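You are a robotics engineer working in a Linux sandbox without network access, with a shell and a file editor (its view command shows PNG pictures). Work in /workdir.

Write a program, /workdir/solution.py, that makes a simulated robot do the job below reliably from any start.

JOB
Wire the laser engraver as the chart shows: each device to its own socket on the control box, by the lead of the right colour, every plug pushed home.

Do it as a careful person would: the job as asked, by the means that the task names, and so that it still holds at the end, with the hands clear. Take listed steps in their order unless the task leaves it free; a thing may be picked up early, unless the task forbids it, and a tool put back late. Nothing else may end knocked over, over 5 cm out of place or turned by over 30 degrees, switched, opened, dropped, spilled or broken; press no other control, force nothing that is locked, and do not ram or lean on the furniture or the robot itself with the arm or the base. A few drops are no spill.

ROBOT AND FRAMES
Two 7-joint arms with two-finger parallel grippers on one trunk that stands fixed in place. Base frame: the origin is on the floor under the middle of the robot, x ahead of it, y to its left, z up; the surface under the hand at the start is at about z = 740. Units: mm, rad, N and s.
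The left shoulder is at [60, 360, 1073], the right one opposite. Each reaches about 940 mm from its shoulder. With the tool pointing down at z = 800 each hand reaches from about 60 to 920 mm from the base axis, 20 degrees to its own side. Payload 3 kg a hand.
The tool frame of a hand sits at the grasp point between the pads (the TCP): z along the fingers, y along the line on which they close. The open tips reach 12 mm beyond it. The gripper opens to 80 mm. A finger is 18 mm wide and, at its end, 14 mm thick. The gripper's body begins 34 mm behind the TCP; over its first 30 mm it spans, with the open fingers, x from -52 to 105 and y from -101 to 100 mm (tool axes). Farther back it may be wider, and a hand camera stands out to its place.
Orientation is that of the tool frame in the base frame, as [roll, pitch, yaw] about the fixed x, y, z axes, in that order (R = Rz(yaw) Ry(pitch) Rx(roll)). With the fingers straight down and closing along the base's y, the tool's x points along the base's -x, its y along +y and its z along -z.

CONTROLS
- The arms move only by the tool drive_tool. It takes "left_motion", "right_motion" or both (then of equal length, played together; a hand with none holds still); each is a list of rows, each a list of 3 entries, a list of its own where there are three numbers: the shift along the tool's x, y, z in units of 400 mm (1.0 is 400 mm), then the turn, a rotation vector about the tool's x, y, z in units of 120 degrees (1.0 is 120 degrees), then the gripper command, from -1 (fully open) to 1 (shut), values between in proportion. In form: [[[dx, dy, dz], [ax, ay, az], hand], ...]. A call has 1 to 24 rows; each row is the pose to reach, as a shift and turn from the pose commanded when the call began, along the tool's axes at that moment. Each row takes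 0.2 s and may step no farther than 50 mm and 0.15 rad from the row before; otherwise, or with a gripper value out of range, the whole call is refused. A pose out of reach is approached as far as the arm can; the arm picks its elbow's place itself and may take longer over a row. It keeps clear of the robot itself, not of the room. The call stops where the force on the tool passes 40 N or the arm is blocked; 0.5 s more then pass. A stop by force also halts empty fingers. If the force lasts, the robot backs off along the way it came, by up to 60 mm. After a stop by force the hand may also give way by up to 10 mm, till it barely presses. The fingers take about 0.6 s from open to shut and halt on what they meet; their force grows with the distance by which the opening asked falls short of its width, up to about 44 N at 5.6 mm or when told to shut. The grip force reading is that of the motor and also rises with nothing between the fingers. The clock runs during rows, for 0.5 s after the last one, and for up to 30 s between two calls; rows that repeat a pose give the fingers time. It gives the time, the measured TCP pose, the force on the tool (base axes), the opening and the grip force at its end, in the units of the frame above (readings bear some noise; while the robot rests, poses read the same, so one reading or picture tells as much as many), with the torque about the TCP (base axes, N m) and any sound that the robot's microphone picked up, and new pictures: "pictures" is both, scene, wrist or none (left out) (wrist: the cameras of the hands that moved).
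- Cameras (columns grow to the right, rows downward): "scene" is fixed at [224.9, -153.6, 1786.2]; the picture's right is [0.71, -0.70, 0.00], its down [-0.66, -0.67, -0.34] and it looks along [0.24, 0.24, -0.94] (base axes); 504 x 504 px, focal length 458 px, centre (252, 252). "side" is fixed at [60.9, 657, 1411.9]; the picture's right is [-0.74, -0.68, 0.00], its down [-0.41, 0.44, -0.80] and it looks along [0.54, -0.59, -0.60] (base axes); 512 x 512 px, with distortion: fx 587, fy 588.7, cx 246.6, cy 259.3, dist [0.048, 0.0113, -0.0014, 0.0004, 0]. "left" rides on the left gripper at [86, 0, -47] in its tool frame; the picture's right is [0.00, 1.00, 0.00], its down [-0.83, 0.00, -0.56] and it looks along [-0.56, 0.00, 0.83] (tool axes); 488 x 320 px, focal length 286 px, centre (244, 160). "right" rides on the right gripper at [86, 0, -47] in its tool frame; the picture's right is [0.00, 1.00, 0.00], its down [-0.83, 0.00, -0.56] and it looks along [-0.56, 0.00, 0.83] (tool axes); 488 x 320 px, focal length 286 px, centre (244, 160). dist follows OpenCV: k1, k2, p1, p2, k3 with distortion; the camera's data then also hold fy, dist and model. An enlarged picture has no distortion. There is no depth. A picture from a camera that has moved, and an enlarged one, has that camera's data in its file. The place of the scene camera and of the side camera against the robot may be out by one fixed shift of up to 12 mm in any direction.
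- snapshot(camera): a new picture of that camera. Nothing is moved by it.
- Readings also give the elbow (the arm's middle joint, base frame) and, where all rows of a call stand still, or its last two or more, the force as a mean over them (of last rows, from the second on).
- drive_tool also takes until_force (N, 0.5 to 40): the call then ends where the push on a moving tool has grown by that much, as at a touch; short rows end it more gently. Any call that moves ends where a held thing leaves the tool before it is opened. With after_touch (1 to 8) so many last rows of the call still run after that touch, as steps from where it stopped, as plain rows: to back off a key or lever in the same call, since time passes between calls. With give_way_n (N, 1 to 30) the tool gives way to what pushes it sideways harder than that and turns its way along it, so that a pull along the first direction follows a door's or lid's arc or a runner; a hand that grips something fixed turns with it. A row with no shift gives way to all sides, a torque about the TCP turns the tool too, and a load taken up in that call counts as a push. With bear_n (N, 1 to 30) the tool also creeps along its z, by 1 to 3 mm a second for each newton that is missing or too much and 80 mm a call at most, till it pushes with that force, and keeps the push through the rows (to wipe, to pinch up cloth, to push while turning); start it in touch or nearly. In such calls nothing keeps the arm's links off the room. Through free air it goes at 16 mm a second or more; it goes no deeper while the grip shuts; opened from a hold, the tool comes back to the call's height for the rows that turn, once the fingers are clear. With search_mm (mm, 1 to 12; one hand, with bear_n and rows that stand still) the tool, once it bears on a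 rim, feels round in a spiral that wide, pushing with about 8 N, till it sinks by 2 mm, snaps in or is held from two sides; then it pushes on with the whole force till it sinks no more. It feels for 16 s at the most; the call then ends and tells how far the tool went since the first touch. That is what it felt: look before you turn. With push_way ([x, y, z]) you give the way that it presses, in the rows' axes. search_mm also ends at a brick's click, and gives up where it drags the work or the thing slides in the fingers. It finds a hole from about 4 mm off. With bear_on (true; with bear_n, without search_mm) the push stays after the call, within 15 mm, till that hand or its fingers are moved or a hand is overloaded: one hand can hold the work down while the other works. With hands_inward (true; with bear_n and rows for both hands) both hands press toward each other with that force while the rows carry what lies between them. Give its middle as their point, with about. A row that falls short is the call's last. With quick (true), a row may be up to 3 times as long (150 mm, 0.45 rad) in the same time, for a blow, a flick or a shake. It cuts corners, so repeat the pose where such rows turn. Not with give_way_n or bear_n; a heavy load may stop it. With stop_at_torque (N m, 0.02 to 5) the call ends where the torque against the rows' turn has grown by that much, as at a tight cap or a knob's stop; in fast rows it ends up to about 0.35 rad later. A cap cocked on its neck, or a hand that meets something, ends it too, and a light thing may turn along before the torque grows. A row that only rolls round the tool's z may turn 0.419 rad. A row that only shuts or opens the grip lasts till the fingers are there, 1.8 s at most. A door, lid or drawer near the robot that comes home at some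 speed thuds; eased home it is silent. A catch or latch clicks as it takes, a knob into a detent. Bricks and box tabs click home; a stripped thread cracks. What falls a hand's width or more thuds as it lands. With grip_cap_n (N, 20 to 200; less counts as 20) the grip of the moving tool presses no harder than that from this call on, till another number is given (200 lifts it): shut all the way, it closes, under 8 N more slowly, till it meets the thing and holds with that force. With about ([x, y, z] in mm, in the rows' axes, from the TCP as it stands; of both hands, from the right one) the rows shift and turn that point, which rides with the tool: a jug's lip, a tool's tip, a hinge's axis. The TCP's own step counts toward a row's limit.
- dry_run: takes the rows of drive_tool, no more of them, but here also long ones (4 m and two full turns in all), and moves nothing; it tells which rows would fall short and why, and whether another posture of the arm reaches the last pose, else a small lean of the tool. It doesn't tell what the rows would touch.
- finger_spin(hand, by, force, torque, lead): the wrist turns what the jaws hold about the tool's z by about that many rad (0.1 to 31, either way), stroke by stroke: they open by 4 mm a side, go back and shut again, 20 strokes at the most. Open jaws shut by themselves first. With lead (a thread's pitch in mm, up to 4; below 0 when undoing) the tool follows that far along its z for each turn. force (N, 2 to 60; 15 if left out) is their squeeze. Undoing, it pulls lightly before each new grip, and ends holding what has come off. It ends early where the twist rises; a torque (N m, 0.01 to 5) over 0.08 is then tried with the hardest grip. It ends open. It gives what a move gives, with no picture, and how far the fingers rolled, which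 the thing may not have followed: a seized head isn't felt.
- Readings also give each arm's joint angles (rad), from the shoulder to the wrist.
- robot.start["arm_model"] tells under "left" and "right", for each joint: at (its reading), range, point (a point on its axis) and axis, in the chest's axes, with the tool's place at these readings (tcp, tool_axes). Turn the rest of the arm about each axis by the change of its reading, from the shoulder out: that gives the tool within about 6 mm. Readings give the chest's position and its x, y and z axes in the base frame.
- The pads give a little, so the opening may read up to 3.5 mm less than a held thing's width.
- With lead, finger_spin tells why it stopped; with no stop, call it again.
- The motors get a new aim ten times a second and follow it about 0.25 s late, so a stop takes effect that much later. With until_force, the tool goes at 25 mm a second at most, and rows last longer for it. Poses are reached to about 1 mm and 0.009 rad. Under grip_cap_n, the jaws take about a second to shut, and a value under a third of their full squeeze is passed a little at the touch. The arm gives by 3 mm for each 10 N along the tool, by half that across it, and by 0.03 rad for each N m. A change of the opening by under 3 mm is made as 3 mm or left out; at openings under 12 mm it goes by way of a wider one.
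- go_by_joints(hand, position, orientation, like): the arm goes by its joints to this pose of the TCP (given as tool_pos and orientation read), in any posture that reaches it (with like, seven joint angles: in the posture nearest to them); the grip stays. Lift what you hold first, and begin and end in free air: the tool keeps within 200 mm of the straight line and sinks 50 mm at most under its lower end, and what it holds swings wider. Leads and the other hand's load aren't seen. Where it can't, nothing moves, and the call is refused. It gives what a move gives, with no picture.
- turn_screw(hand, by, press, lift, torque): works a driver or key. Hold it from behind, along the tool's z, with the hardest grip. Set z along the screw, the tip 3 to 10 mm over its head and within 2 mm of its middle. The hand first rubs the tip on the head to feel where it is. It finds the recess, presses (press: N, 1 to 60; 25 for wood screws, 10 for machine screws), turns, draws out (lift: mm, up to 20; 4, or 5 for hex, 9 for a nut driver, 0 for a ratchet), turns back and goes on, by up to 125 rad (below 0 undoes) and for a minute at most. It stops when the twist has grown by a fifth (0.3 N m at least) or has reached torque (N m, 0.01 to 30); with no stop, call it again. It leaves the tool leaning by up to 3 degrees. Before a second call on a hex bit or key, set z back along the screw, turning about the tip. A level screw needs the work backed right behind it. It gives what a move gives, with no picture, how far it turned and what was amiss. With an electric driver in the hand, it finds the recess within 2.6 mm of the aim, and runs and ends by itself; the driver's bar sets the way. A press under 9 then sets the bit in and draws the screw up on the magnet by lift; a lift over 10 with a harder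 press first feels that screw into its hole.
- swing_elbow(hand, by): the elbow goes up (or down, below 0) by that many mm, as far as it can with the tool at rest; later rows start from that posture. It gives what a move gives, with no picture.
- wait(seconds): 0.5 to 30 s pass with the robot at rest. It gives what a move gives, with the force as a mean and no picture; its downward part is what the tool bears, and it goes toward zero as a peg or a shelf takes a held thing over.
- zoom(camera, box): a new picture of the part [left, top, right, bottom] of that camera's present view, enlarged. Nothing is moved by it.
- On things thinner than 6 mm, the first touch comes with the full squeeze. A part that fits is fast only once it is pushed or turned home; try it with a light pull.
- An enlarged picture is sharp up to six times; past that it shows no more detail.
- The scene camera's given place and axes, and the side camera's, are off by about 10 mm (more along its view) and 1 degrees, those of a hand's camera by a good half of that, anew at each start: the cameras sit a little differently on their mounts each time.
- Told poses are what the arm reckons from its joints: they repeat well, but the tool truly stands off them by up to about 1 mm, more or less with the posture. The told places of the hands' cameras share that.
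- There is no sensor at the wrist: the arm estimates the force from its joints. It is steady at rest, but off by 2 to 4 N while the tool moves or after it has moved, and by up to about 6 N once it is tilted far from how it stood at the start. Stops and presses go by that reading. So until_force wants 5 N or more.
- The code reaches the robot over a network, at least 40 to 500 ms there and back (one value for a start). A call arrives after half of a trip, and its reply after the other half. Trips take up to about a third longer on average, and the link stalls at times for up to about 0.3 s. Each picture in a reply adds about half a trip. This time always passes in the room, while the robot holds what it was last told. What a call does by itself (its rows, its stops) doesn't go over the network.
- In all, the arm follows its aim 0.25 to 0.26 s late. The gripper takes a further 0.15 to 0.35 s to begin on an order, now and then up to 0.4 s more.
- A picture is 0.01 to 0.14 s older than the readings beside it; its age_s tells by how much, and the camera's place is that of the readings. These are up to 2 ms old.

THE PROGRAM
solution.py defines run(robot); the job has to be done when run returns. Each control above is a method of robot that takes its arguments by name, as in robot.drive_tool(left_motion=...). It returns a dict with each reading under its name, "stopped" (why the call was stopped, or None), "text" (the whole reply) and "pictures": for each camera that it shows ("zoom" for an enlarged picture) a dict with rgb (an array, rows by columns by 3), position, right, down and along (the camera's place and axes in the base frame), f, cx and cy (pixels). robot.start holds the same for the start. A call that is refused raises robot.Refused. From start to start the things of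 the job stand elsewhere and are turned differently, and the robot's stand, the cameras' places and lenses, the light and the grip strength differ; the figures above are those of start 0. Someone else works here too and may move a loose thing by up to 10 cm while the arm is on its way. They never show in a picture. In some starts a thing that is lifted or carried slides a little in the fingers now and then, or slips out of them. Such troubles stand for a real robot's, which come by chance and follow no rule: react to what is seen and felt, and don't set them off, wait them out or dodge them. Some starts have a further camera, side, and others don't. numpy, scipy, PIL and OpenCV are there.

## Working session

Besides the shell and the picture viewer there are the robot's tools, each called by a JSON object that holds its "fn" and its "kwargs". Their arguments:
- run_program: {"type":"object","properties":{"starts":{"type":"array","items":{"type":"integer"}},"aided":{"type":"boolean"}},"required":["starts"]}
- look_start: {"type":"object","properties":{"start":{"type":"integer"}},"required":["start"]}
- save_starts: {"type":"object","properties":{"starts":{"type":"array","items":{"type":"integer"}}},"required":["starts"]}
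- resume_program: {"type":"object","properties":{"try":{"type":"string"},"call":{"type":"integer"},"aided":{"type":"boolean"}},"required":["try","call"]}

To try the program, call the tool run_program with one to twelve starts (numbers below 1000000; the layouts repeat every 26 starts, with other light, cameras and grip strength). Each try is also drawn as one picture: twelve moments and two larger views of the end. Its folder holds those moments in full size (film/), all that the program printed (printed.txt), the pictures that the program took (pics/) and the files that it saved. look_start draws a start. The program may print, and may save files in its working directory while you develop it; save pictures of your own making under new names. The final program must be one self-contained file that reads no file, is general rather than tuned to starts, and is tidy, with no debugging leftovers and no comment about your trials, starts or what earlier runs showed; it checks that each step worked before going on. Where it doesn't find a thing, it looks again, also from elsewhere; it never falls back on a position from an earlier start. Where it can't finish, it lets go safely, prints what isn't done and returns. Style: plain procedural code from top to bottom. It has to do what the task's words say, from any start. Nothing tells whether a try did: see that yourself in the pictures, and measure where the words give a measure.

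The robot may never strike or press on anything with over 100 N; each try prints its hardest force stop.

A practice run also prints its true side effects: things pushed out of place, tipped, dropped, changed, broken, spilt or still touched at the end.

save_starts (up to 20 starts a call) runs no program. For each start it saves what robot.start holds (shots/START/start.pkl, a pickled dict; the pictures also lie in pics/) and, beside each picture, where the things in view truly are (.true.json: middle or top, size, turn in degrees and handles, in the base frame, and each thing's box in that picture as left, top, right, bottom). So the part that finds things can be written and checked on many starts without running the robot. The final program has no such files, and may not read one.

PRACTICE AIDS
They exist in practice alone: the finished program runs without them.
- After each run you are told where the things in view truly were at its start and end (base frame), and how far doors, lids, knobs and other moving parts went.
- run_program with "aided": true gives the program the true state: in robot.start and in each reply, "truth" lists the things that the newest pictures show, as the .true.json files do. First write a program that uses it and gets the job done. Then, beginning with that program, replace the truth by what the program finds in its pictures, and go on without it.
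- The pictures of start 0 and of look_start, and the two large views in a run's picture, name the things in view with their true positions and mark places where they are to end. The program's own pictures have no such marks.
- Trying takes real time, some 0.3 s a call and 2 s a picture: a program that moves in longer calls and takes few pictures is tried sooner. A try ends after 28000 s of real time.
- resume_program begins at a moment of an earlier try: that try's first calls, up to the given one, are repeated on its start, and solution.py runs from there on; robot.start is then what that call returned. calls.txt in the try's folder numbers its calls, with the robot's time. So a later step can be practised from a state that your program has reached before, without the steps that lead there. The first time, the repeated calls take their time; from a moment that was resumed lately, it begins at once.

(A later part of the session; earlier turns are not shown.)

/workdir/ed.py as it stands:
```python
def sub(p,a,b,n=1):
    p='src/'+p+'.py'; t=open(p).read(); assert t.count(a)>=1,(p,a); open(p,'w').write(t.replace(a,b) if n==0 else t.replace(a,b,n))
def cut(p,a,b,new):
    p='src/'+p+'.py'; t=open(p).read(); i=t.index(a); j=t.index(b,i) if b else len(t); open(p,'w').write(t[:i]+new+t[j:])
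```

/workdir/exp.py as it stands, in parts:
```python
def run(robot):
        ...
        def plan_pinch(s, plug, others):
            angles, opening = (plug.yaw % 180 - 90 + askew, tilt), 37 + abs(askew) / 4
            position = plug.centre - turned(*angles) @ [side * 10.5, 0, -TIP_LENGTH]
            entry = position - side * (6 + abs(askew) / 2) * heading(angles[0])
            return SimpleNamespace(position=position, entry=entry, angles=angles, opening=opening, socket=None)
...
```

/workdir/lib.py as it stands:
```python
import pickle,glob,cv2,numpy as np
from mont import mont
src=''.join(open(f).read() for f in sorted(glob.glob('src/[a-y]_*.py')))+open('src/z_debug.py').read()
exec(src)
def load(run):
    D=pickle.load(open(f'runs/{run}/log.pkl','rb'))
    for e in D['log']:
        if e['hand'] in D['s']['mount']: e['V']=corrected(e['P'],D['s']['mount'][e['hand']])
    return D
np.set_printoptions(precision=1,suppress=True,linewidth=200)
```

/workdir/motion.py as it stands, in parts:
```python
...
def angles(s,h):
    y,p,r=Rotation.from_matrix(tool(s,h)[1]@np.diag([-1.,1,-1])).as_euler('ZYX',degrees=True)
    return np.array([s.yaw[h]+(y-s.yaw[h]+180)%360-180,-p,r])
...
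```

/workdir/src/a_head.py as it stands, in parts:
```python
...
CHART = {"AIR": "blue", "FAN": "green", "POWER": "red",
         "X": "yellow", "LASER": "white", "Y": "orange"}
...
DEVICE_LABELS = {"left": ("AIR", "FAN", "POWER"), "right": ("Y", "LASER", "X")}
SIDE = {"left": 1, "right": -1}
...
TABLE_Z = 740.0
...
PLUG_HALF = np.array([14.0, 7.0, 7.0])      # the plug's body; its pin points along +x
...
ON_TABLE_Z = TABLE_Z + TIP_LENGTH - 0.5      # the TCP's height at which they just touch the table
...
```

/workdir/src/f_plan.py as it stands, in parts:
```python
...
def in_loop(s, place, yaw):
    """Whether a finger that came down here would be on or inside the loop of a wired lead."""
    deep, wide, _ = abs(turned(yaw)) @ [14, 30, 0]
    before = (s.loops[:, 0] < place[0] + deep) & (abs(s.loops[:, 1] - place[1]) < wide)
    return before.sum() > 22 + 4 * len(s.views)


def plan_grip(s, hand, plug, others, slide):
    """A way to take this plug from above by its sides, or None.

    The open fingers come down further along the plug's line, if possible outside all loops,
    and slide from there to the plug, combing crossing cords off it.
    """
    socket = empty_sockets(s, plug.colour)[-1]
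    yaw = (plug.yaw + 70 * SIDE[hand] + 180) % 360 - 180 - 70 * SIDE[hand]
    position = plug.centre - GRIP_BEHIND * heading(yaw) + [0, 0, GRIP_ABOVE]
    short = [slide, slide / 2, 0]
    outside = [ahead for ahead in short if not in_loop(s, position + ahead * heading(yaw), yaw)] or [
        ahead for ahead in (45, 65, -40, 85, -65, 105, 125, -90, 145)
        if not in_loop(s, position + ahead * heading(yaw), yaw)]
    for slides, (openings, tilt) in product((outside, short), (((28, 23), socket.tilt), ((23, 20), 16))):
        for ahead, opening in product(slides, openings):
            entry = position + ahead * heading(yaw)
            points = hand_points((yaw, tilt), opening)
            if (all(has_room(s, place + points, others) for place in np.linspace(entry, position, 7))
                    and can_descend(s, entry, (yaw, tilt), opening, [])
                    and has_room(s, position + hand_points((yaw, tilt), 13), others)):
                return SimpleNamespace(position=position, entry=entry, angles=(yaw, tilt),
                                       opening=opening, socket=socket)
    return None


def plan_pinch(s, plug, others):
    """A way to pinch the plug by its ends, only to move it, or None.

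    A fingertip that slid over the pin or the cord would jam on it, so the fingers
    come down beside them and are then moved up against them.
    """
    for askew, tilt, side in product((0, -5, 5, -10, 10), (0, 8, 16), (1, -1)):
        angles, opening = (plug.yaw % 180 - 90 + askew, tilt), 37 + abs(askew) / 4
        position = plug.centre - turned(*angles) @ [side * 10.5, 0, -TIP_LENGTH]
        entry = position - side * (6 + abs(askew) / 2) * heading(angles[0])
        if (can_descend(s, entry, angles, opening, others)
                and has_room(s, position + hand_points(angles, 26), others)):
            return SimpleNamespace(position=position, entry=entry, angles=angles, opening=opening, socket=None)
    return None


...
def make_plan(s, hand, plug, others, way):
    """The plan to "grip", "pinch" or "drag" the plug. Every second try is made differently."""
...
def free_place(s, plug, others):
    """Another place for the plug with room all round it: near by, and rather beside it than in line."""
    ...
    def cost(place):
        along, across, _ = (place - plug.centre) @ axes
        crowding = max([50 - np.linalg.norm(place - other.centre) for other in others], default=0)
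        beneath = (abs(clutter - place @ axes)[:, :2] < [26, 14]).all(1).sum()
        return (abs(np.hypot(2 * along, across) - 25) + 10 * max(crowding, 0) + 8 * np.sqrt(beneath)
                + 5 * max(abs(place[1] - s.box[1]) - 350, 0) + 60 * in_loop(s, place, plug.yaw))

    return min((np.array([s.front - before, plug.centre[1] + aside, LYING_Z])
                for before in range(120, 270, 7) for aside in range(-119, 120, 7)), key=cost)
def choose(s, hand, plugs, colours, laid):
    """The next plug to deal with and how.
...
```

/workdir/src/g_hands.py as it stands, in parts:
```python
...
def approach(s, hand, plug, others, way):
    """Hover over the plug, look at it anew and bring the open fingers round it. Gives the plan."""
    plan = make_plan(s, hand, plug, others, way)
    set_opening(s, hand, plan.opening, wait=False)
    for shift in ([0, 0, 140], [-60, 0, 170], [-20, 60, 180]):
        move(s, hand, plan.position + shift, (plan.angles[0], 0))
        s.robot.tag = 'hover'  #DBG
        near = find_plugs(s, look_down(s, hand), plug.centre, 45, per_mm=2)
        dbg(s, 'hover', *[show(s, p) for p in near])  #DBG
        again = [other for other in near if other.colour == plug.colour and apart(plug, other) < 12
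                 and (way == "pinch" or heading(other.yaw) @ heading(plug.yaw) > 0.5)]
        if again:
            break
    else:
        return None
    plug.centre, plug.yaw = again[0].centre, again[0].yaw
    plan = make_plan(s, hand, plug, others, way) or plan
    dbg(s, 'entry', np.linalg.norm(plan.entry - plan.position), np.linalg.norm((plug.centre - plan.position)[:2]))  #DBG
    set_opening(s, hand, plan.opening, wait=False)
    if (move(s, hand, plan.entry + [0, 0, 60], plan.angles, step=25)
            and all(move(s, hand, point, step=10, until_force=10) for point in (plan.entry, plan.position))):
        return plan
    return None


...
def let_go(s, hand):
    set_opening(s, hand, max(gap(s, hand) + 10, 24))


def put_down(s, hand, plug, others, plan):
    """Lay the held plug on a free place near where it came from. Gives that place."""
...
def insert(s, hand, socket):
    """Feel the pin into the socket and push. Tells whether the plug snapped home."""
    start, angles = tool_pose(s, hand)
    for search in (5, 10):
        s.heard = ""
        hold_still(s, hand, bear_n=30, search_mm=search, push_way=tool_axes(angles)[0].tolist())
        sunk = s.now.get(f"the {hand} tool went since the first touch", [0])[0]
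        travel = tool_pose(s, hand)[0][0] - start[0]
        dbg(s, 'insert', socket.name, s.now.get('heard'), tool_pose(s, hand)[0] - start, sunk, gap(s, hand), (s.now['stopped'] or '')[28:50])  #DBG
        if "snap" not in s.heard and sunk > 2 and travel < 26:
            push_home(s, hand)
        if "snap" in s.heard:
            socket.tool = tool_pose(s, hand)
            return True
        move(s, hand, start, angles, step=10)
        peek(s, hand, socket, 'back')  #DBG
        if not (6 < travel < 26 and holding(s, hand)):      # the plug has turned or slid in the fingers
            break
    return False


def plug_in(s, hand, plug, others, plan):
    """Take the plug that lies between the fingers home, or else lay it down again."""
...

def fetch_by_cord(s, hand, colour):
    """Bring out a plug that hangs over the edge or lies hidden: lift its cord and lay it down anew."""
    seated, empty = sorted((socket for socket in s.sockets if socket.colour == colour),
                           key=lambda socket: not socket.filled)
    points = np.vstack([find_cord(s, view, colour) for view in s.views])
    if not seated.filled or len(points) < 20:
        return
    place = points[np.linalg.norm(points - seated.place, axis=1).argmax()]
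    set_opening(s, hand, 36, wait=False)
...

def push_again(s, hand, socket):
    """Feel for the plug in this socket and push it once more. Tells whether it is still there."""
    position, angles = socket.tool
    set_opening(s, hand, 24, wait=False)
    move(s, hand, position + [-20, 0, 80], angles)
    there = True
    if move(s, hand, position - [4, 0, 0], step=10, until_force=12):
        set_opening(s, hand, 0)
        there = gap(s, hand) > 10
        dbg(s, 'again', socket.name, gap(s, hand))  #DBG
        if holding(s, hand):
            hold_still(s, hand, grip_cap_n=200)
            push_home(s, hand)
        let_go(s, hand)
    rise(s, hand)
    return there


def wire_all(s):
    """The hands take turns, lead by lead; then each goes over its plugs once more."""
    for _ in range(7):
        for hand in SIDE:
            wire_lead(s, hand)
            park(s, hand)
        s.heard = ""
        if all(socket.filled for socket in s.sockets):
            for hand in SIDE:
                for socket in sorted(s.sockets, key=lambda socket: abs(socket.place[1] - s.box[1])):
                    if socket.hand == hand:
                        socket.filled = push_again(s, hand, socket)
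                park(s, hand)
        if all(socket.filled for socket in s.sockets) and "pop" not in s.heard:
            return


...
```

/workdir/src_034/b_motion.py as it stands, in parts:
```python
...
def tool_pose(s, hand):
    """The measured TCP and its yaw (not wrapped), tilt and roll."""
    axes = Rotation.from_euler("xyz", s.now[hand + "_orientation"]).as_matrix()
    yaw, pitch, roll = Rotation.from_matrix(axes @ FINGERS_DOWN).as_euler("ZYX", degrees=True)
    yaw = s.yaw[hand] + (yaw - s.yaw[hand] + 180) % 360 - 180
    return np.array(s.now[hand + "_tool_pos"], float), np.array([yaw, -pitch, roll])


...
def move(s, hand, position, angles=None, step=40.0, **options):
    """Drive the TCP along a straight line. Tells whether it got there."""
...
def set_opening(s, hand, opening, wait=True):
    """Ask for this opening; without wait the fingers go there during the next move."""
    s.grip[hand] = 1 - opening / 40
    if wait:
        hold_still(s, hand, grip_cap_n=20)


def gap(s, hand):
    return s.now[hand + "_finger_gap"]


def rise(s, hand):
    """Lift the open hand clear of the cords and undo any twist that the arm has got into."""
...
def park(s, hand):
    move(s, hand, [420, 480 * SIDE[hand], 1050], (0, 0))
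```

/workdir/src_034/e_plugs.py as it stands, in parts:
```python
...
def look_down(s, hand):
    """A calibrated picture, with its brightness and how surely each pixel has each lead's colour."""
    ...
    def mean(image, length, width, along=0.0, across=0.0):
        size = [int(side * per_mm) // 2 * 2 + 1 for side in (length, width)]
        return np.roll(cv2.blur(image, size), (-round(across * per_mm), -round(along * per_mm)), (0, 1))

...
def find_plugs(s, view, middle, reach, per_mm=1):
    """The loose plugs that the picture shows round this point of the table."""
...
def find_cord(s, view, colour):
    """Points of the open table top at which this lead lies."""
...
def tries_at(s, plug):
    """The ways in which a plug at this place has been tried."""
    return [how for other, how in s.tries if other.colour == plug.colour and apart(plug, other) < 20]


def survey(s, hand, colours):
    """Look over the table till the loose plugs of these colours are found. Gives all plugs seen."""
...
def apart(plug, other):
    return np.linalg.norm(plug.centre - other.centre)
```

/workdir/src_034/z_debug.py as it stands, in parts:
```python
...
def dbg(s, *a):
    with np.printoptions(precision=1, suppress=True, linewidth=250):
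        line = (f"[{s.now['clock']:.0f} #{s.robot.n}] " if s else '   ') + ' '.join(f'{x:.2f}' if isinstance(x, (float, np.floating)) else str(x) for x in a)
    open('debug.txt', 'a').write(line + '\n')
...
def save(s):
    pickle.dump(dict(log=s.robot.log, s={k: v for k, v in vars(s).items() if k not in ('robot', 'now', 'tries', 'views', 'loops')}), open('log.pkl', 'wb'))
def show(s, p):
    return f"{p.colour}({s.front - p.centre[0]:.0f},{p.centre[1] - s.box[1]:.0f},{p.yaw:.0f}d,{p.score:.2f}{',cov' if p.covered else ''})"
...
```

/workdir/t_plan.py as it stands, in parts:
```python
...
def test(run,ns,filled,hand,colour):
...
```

```bash
cd /workdir && python3 - <<'E'
from ed import *
sub('f_plan','product((0, -5, 5, -10, 10), (0, 8, 16), (1, -1))','product((0, -4, 4), (0, 8, 16), (1, -1))')
sub('f_plan','''        angles, opening = (plug.yaw % 180 - 90 + askew, tilt), 37 + abs(askew) / 4
''','''        angles, opening = (plug.yaw % 180 - 90 + askew, tilt), 2 * PLUG_HALF[0] + 9
''')
sub('f_plan','side * (6 + abs(askew) / 2) * heading','side * (5.5 + abs(askew) / 3) * heading')
E
cat > t_first.py <<'E'
import sys,re
from lib import *
class R:
    def snapshot(self,camera): return {'pictures':{camera:self.P}}
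def state(run,hand):
    D=load(run); s=SimpleNamespace(**D['s']); s.tries=[]; s.robot=R(); s.views=[]; seen=[]
    for k in s.sockets: k.filled=False
    for e in [e for e in D['log'] if e['tag']=='survey' and e['hand']==hand][:3]:
        if s.views and e['n']>n+3: break
        n=e['n']; s.robot.P=e['P']; v=look_down(s,hand); s.views.append(v); seen+=find_plugs(s,v,v['position']+[50,0,0],250)
    plugs=[]
    for p in sorted(seen,key=lambda p:-p.score):
        if all(apart(p,o)>12 for o in plugs) and sum(o.colour==p.colour for o in plugs)<2 and not (hand=='right' and p.colour=='blue'): plugs.append(p)
    s.loops=np.empty((0,3)); return s,plugs
runs={}
for f in sorted(glob.glob('runs/0[123]*_start*/debug.txt')):
    t=open(f).read()
    if t.count('mount')>=2 and 'survey right' in t: runs[int(re.search(r'start(\d+)',f)[1])%26]=f.split('/')[1]
if __name__=='__main__':
  for n in sorted(runs):
    out=f'{n:2}'
    for hand,c in (('left','blue'),('right','orange')):
        s,plugs=state(runs[n],hand); out+=' |'
        for p in sorted(plugs,key=lambda p:-p.centre[0]):
            if p.colour==c:
                o=[q for q in plugs if q is not p]; P={w:make_plan(s,hand,p,o,w) for w in ('grip','pinch','drag')}
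                out+=f" ({s.front-p.centre[0]:.0f},{p.centre[1]-s.box[1]:.0f},{p.yaw:.0f}{'c' if p.covered else ''})"+''.join(w[0].upper() for w in P if P[w])+(str(P['pinch'].angles[1]) if P['pinch'] else '')
    print(out)
E
python3 t_first.py
```

```text
 0 | (62,7,-80)P0 (104,-1,-80)GPD0 | (24,-211,60) (62,-192,60)PD8
 1 | (84,124,-70)PD0 (123,108,-70)GPD0 | (92,-113,60c)GPD0 (128,-91,60)GPD0
 2 | (86,131,-120)P0 (123,152,-120)GPD0 | (39,-181,100)P8 (79,-191,100)P0
 3 | (66,30,-120)P0 (104,48,-120)P0 | (29,-128,110) (69,-142,110)P0
 4 | (77,9,-80)P0 (119,3,-80)GPD0 | (48,-79,80)P0 (88,-70,80)P0
 5 | (69,78,-70)P0 (108,64,-70)GPD0 | (37,-117,100)P16 (78,-126,100)P0
 6 | (42,40,-110)P8 (80,56,-110)P0 | (47,-196,60)P16 (83,-174,60)PD0
 7 | (96,118,-120)P0 (133,138,-120)GPD0 | (40,-80,70)P16 (79,-63,70)PD0
 8 | (43,78,-60) (79,56,-60)PD0 | (24,-190,100) (65,-197,100)P0
 9 | (85,107,-60)PD0 (121,84,-60)GPD0 | (29,-127,120) (67,-147,120)P0
10 | (39,40,-110)P16 (79,53,-110)P0 | (61,-181,70)P0 (100,-170,70)GPD0
11 | (43,170,-60) (80,157,-60)PD0 | (65,-195,50)PD16 (98,-170,50)GPD0
12 | (74,14,-80)P0 (115,6,-80)GPD0 | (23,-108,100) (65,-112,100)P0
13 | (48,126,-120)P16 (87,145,-110)P0 | (79,-129,80)P0 (119,-119,80)P0
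14 | (80,103,-120)P0 (118,123,-120)GP0 | (92,-126,70)PD0 (131,-111,70)GPD0
15 | (64,37,-100)P0 (106,42,-100)P0 | (48,-165,90)P0 (90,-163,90)P0
16 | (58,119,-90)P0 (100,120,-90)P0 | (47,-156,90)P0 (88,-153,90)P0
17 | (57,78,-120) (71,87,-100)P0 | (52,-59,60)P8 (88,-37,60)PD0
18 | (60,81,-60)PD8 (98,60,-60)GPD0 | (81,-78,110)P0 (121,-91,110)GPD0
19 | (92,-17,-90)P0 (134,-18,-90)GPD0 | (58,-161,70)P0 (98,-147,70)PD0
20 | (71,43,-90)P0 (113,42,-90)GPD0 | (38,-166,110)P16 (78,-176,110)P0
21 | (66,108,-120)P0 (103,128,-120)P0 | (30,-215,50) (64,-190,50)PD16
22 | (63,113,-120)P8 (100,135,-120)P0 | (76,-160,130)P8 (110,-185,130)GP0
23 | (46,12,-110)P8 (83,30,-110)P0 | (8,-206,100) (49,-216,110)P0
24 | (43,94,-90)P8 (85,93,-90)P0 | (32,-147,110)P16 (72,-161,110)P0
25 | (90,125,-130)P0 (125,150,-120)GPD0 | (20,-172,60) (57,-151,60)PD16
```

```bash
cd /workdir && python3 - <<'E'
from ed import *
sub('f_plan','def plan_grip','''def under_short_lead(s, colour, place):
    """How deep a plug of this colour would lie under either short lead, once that is wired."""
    depths = [0]
    for short in {CHART[labels[0]] for labels in DEVICE_LABELS.values()} - {colour}:
        aside = abs(place[1] - np.mean([socket.place[1] for socket in s.sockets if socket.colour == short]))
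        depths.append(min(205 - (s.front - place[0]) - 1.2 * max(aside - 45, 0), 100 - aside))
    return max(depths)


def plan_grip''')
sub('f_plan','''                + 5 * max(abs(place[1] - s.box[1]) - 350, 0) + 60 * in_loop(s, place, plug.yaw))
''','''                + 5 * max(abs(place[1] - s.box[1]) - 350, 0) + 60 * in_loop(s, place, plug.yaw)
                + 8 * under_short_lead(s, plug.colour, place))
''')
sub('g_hands','''    plan = make_plan(s, hand, plug, others, way) or plan
''','''    plan = make_plan(s, hand, plug, others, way)
    if plan is None:
        return None
''')
cut('g_hands','def fetch_by_cord','def push_again','''def handle(s, hand, plug, others, way):
    """Plug it in, or move it to a better place. Gives that place, if any."""
    dbg(s, 'choice', show(s, plug), way, 26)  #DBG
    plan = approach(s, hand, plug, others, way)
    s.tries.append((plug, way))
    laid = np.zeros(3)
    if plan and way == "grip":
        plug_in(s, hand, plug, others, plan)
    elif plan and tool_pose(s, hand)[0][2] < plan.position[2] + 2:      # no finger rests on anything
        set_opening(s, hand, 0)
        if way == "drag" or gap(s, hand) > 20:
            laid = put_down(s, hand, plug, others, plan)
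        else:
            dbg(s, 'no pinch', gap(s, hand))  #DBG
            set_opening(s, hand, plan.opening)
    rise(s, hand)
    save(s)  #DBG
    return laid


def fetch_by_cord(s, hand, colour):
    """Bring out a plug that hangs over the edge or lies hidden: lift its cord and lay it down anew."""
    seated, empty = sorted((socket for socket in s.sockets if socket.colour == colour),
                           key=lambda socket: not socket.filled)
    points = np.vstack([find_cord(s, view, colour) for view in s.views])
    if not seated.filled or empty.filled or len(points) < 20:
        return
    place = points[np.linalg.norm(points - seated.place, axis=1).argmax()]
    set_opening(s, hand, 36, wait=False)
    for step in ("hover", "descend"):
        away = np.linalg.norm(points - place, axis=1)
        points = points[away < away.min(initial=40) + 22]
        if len(points) < 5:
            return
        place = points.mean(0)
        along = np.linalg.svd(points - place, full_matrices=False)[2][0]
        yaw = (np.degrees(np.arctan2(along[1], along[0])) + 90) % 180 - 90
        dbg(s, 'cord', step, s.front - place[0], place[1] - s.box[1], yaw, len(points))  #DBG
        if step == "hover":
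            move(s, hand, place + [0, 0, 160], (yaw, 0))
            points = find_cord(s, look_down(s, hand), colour)
    if (move(s, hand, place + [0, 0, 70], (yaw, 0), until_force=10)
            and move(s, hand, [*place[:2], ON_TABLE_Z], step=10, until_force=10)):
        set_opening(s, hand, 0)
        dbg(s, 'cord held', gap(s, hand))  #DBG
        reach = np.linalg.norm(place - seated.place) * np.array([1, np.sign(empty.place[1] - seated.place[1]), 1])
        for share in ([-0.75, 0, 0.45], [-0.4, 0, 0.83], [-0.6, 0.6, 0.35], [-0.8, 0.15, -1]):
            if 1 < gap(s, hand) < 9:
                point = np.maximum(seated.place + reach * share, [s.front - 270, -np.inf, TABLE_Z + 30])
                move(s, hand, point, until_force=8)
        let_go(s, hand)
    rise(s, hand)


def colours_left(s, hand):
    return {socket.colour for socket in s.sockets if socket.hand == hand and not socket.filled}


def make_room(s, hand):
    """Move other plugs away from where the short lead will hang, or it would hide them."""
    colours = colours_left(s, hand)
    for _ in range(4):
        plugs = survey(s, hand, colours)
        for plug, way in product(plugs, ("pinch", "drag")):
            others = [other for other in plugs if other is not plug]
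            if (plug.colour in colours and under_short_lead(s, plug.colour, plug.centre) > 20
                    and tries_at(s, plug).count(way) < 2 and make_plan(s, hand, plug, others, way)):
                handle(s, hand, plug, others, way)
                break
        else:
            return


def wire_lead(s, hand):
    """Plug in both ends of the lead of this hand that is next within reach."""
    colours, laid = colours_left(s, hand), np.zeros(3)
    for _ in range(8):
        if not colours & colours_left(s, hand):
            return
        choice = choose(s, hand, survey(s, hand, colours), colours, laid)
        if choice is None:
            break
        colours, laid = {choice[0].colour}, handle(s, hand, *choice)
    else:
        survey(s, hand, colours)
    for colour in colours:
        fetch_by_cord(s, hand, colour)


''')
cut('g_hands','def wire_all','        s.heard = ""\n        if all','''def wire_all(s):
    """Each hand wires its leads and, once all are in, goes over its plugs again."""
    for turn in range(4):
        for hand in SIDE:
            if turn == 0:
                make_room(s, hand)
            for _ in DEVICE_LABELS[hand]:
                wire_lead(s, hand)
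            park(s, hand)
''')
E
cat > t_room.py <<'E'
from t_first import *
for n in sorted(runs):
    out=''
    for hand,cs in (('left','red green'),('right','white yellow')):
        s,plugs=state(runs[n],hand)
        if hand=='right': plugs=[p for p in plugs if p.colour not in 'red green']
        for p in plugs:
            if p.colour in cs and under_short_lead(s,p.colour,p.centre)>20:
                o=[q for q in plugs if q is not p]; P={w:make_plan(s,hand,p,o,w) for w in ('pinch','drag')}; f=free_place(s,p,o)
                out+=' '+show(s,p)+''.join(w[0].upper() for w in P if P[w])+f'->({s.front-f[0]:.0f},{f[1]-s.box[1]:.0f}):{under_short_lead(s,p.colour,f):.0f}'
    if out: print(n,out)
E
python3 t_room.py; cat >> t_plan.py <<'E'
test('034_start63',[365,367],S+' POWER-dev POWER-box LASER-dev LASER-box FAN-dev FAN-box','right','yellow')
E
python3 t_plan.py | sed 's/np.True_/T/g;s/np.False_/F/g;s/np.float64//g' | tail -18
```

```text
0  white(167,-95,90d,0.80)PD->(169,-46):0
3  white(149,-142,90d,0.88)PD->(211,-142):0 white(109,-141,90d,0.60)PD->(211,-141):0
4  red(151,103,-90d,0.69)PD->(239,124):0 white(178,-103,70d,0.73)PD->(267,-82):0
5  white(159,-135,90d,0.87)PD->(190,-86):0
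7  white(162,-106,90d,0.79)PD->(253,-120):0
9  white(170,-97,80d,0.82)PD->(155,-48):0
10  white(176,-122,100d,0.82)PD->(204,-80):0
12  white(174,-134,80d,0.77)PD->(267,-134):0
13  white(109,-195,90d,0.84)D->(183,-209):0 white(109,-147,90d,0.44)D->(211,-147):0
14  white(162,-191,60d,0.62)PD->(239,-142):0
15  yellow(147,-164,90d,0.70)PD->(239,-171):0
17  white(173,-119,120d,0.79)PD->(169,-70):1
18  white(165,-135,100d,0.83)PD->(253,-163):0
19  red(177,107,-120d,0.68)PD->(169,65):0
20  white(174,-114,70d,0.76)PD->(246,-58):0
22  red(153,143,-70d,0.63)PD->(190,80):0 white(178,-110,-120d,0.45)PD->(232,-124):0
23  white(161,-100,90d,0.81)PD->(162,-51):0
24  white(164,-140,70d,0.79)PD->(204,-77):0
25  white(145,-173,90d,0.81)PD->(232,-194):0
   orange(23,-163,0d,0.66) grip None pinch None drag (((0.0), 0), 24, 50) 0.02
032_start49 741 t 0.02
   orange(49,-216,110d,0.62) grip None pinch (((20.0), 0), 37, 10) drag None 0.02
032_start49 302 t 0.01
   orange(22,-212,-40d,0.67) grip None pinch None drag (((-40.0), 0), 24, 95) 0.02
032_start37 2294 t 0.06
   yellow(257,-116,120d,0.62) grip (26, 28, 8, F) pinch (((30.0), 0), 37, 10) drag None 0.03
   yellow(223,-158,130d,0.53) grip (26, 28, 8, F) pinch (((40.0), 0), 37, 10) drag (((-50.0), 0), 24, 35) 0.02
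032_start37 12830 t 0.19
   yellow(178,-3,-10d,0.65) grip (13, 28, 8, F) pinch (((80.0), 0), 37, 11) drag (((-10.0), 0), 24, 35) 0.02
032_start36 825 t 0.01
   orange(189,-62,110d,0.71) grip None pinch (((20.0), 0), 37, 10) drag (((-70.0), 0), 24, 65) 0.12
   orange(155,-74,70d,0.71) grip None pinch (((-20.0), 0), 37, 10) drag (((70.0), 0), 24, 50) 0.06
032_start29 3764 t 0.05
   white(150,-143,90d,0.45,cov) grip (26, 28, 8, F) pinch (((0.0), 0), 37, 10) drag (((-90.0), 0), 24, 35) 0.02
034_start63 3882 t 0.04
   yellow(242,-117,130d,0.65) grip None pinch (((40.0), 0), 37, 10) drag (((-50.0), 0), 24, 65) 0.07
   yellow(216,-132,120d,0.53) grip None pinch (((30.0), 0), 37, 11) drag (((-60.0), 0), 24, 35) 0.06
```

```bash
cd /workdir && sh build.sh && wc -l solution.py && cat src/a_head.py src/b_motion.py src/c_camera.py
```

```text
999 solution.py
999 solution.py
"""Wire the laser engraver: six leads, twelve plugs, each pushed home in its socket.

The hand cameras find the sockets (and are calibrated on them), then the plugs.
Each plug is gripped from above by its sides, felt into its socket and checked.
Lengths are in mm, angles in degrees, forces in N, all in the base frame.
"""
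from itertools import product
from types import SimpleNamespace

import cv2
import numpy as np
from scipy import ndimage
from scipy.optimize import least_squares, minimize
from scipy.spatial.transform import Rotation

# The chart: the colour of the lead for each label.
CHART = {"AIR": "blue", "FAN": "green", "POWER": "red",
         "X": "yellow", "LASER": "white", "Y": "orange"}
# The control box's sockets from left to right, and the devices from the box outward.
BOX_LABELS = ("AIR", "FAN", "POWER", "X", "LASER", "Y")
DEVICE_LABELS = {"left": ("AIR", "FAN", "POWER"), "right": ("Y", "LASER", "X")}
SIDE = {"left": 1, "right": -1}
# Hue, its tolerance and the least saturation.
HUES = {"red": (-2, 15, 0.35), "orange": (23, 11, 0.45), "yellow": (47, 13, 0.45),
        "green": (140, 45, 0.2), "blue": (222, 30, 0.3)}

TABLE_Z = 740.0
SOCKET_PITCH = 40.0
RING_RADIUS = 3.6
PLUG_HALF = np.array([14.0, 7.0, 7.0])      # the plug's body; its pin points along +x
PIN_LENGTH = 10.0
LYING_Z = TABLE_Z + PLUG_HALF[2]
GRIP_BEHIND = 10.0                           # the TCP against the middle of the gripped plug
GRIP_ABOVE = 11.0
TIP_LENGTH = 12.0                            # from the TCP to the fingertips
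ON_TABLE_Z = TABLE_Z + TIP_LENGTH - 0.5      # the TCP's height at which they just touch the table
LIGHT_PRESS, FIRM_PRESS = 15, 22             # to level a gripped plug on the table
SHOULDER = np.array([60.0, 360.0, 0.0])     # the left one, from the chest
CAMERA_IN_TOOL = np.array([86.0, 0.0, -47.0])
FINGERS_DOWN = np.diag([-1.0, 1.0, -1.0])


# ---------------------------------------------------------------- moving

def turned(yaw, tilt=0.0, roll=0.0):
    """Axes with x heading along yaw and raised by tilt."""
    return Rotation.from_euler("ZYX", [yaw, -tilt, roll], degrees=True).as_matrix()


def tool_axes(angles):
    """The tool's axes: fingers down, the camera behind them and looking along yaw."""
    return turned(*angles) @ FINGERS_DOWN


def heading(yaw):
    return turned(yaw)[:, 0]


def tool_pose(s, hand):
    """The measured TCP and its yaw (not wrapped), tilt and roll."""
    axes = Rotation.from_euler("xyz", s.now[hand + "_orientation"]).as_matrix()
    yaw, pitch, roll = Rotation.from_matrix(axes @ FINGERS_DOWN).as_euler("ZYX", degrees=True)
    yaw = s.yaw[hand] + (yaw - s.yaw[hand] + 180) % 360 - 180
    return np.array(s.now[hand + "_tool_pos"], float), np.array([yaw, -pitch, roll])


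def drive(s, hand, rows, **options):
    s.now = s.robot.drive_tool(**{hand + "_motion": rows}, **options)
    s.heard += s.now.get("heard") or ""
    trace(s, hand)  #DBG


def move(s, hand, position, angles=None, step=40.0, **options):
    """Drive the TCP along a straight line. Tells whether it got there."""
    position = np.asarray(position, float)
    goal = tool_pose(s, hand)[1] if angles is None else np.array([*angles, 0.0][:3], float)
    for _ in range(5):
        here, now = tool_pose(s, hand)
        axes = tool_axes(now)
        count = int(max(np.linalg.norm(position - here) / step, np.abs(goal - now).sum() / 8)) + 1
        parts = np.arange(1, min(count, 24) + 1) / count
        rows = []
        for part in parts:
            turn = Rotation.from_matrix(axes.T @ tool_axes(now + (goal - now) * part))
            rows.append([(axes.T @ (position - here) * part / 400).tolist(),
                         (turn.as_rotvec(degrees=True) / 120).tolist(), s.grip[hand]])
        drive(s, hand, rows, **options)
        s.yaw[hand] = now[0] + (goal[0] - now[0]) * parts[-1] / 2
        s.yaw[hand] = tool_pose(s, hand)[1][0]
        if count <= 24 or s.now["stopped"]:
            break
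    here, now = tool_pose(s, hand)
    arrived = np.linalg.norm(position - here) < 4 and np.abs(goal - now).max() < 3
    if not arrived: dbg(s, 'MISS', hand, position, goal, here - position, now - goal, s.now['stopped'], np.round(s.now[hand + '_joint angles'], 2).tolist())  #DBG
    return arrived


def hold_still(s, hand, rows=3, **options):
    drive(s, hand, [[[0, 0, 0], [0, 0, 0], s.grip[hand]]] * rows, **options)


def set_opening(s, hand, opening, wait=True):
    """Ask for this opening; without wait the fingers go there during the next move."""
    s.grip[hand] = 1 - opening / 40
    if wait:
        hold_still(s, hand, grip_cap_n=20)


def gap(s, hand):
    return s.now[hand + "_finger_gap"]


def rise(s, hand):
    """Lift the open hand clear of the cords and undo any twist that the arm has got into."""
    here, (yaw, tilt, _) = tool_pose(s, hand)
    if here[2] < 870:
        move(s, hand, here + 50 * turned(yaw, tilt)[:, 2], until_force=12)
    top = [min(here[0], s.front - 80), here[1], max(here[2], 930)]
    for _ in range(4):
        risen = move(s, hand, top, (yaw, 0), until_force=12)
        if not s.now["stopped"]:
            break
        dbg(s, 'CAUGHT', s.now[hand + '_ft_force'])  #DBG
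        here, _ = tool_pose(s, hand)    # a loop hangs on a finger's pad: slacken it and turn the finger away
        yaw = -60 if yaw > 0 else 60
        move(s, hand, [*here[:2], max(here[2] - 40, 830)], until_force=12)
        set_opening(s, hand, 50, wait=False)
        move(s, hand, tool_pose(s, hand)[0], (yaw, 0), until_force=12)
    shoulder, _, upper_arm, _, forearm, _, _ = s.now[hand + "_joint angles"]
    if not risen or max(abs(shoulder), abs(upper_arm), abs(forearm)) > 1.5:
        dbg(s, 'UNTWIST', risen, s.now[hand + '_joint angles'])  #DBG
        try:
            s.now = s.robot.go_by_joints(hand=hand, position=[s.front - 220, here[1], 1050],
                                         orientation=[np.pi, 0, np.pi],
                                         like=s.robot.start[hand + "_joint angles"])
            s.yaw[hand] = 0.0
        except s.robot.Refused as refusal:
            print(f"The {hand} arm stays as it is: {refusal}")


def park(s, hand):
    move(s, hand, [420, 480 * SIDE[hand], 1050], (0, 0))


# ---------------------------------------------------------------- cameras

def corrected(picture, mount):
    """The picture with its camera shifted (mount[:3]) and turned (mount[3:]) on its mount."""
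    u, _, v = np.linalg.svd(np.column_stack([picture[k] for k in ("right", "down", "along")]))
    axes = u @ v @ Rotation.from_rotvec(mount[3:], degrees=True).as_matrix()
    return dict(picture, position=np.asarray(picture["position"]) + u @ v @ mount[:3],
                right=axes[:, 0], down=axes[:, 1], along=axes[:, 2])


def snapshot(s, hand):
    return s.robot.snapshot(camera=hand)["pictures"][hand]


def project(view, points):
    """Picture coordinates (column, row) of points."""
    d = np.asarray(points, float) - view["position"]
    scale = view["f"] / np.maximum(d @ view["along"], 1.0)
    return np.stack([view["cx"] + scale * (d @ view["right"]),
                     view["cy"] + scale * (d @ view["down"])], -1)


def on_level(view, pixels, z):
    """The points at height z that these pixels show."""
    rays = (view["along"] + (pixels[..., :1] - view["cx"]) / view["f"] * view["right"]
            + (pixels[..., 1:] - view["cy"]) / view["f"] * view["down"])
    return view["position"] + rays * (z - view["position"][2]) / rays[..., 2:]


def sample(view, image, points, outside=0.0):
    """The values of a one-channel image where it shows these points."""
    pixels = project(view, points) - 0.5
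    return ndimage.map_coordinates(image, [pixels[..., 1], pixels[..., 0]], order=1, cval=outside)


def place_camera(s, hand, place, angles):
    return move(s, hand, np.asarray(place) - tool_axes(angles) @ CAMERA_IN_TOOL, angles)


def face_toward(s, hand, point, yaw=0, tilt=10, roll=0, elevation=35, distance=190):
    """Bring the camera before a point on the devices' fronts."""
    place = point - distance * turned(yaw, -elevation)[:, 0]
    return place_camera(s, hand, place, (yaw, tilt, roll))


def balanced(picture):
    """The picture's colours in proportion to those of the light table top."""
    image = picture["rgb"].astype(np.float32) + 2
    pixels = image[::3, ::3].reshape(-1, 3)
    pale = pixels[(pixels.min(1) > 0.55 * pixels.max(1)) & (pixels.max(1) < 255)]
    if len(pale) > 100:
        pixels = pale
    return image / np.median(pixels[pixels.sum(1) >= np.median(pixels.sum(1))], 0)
```

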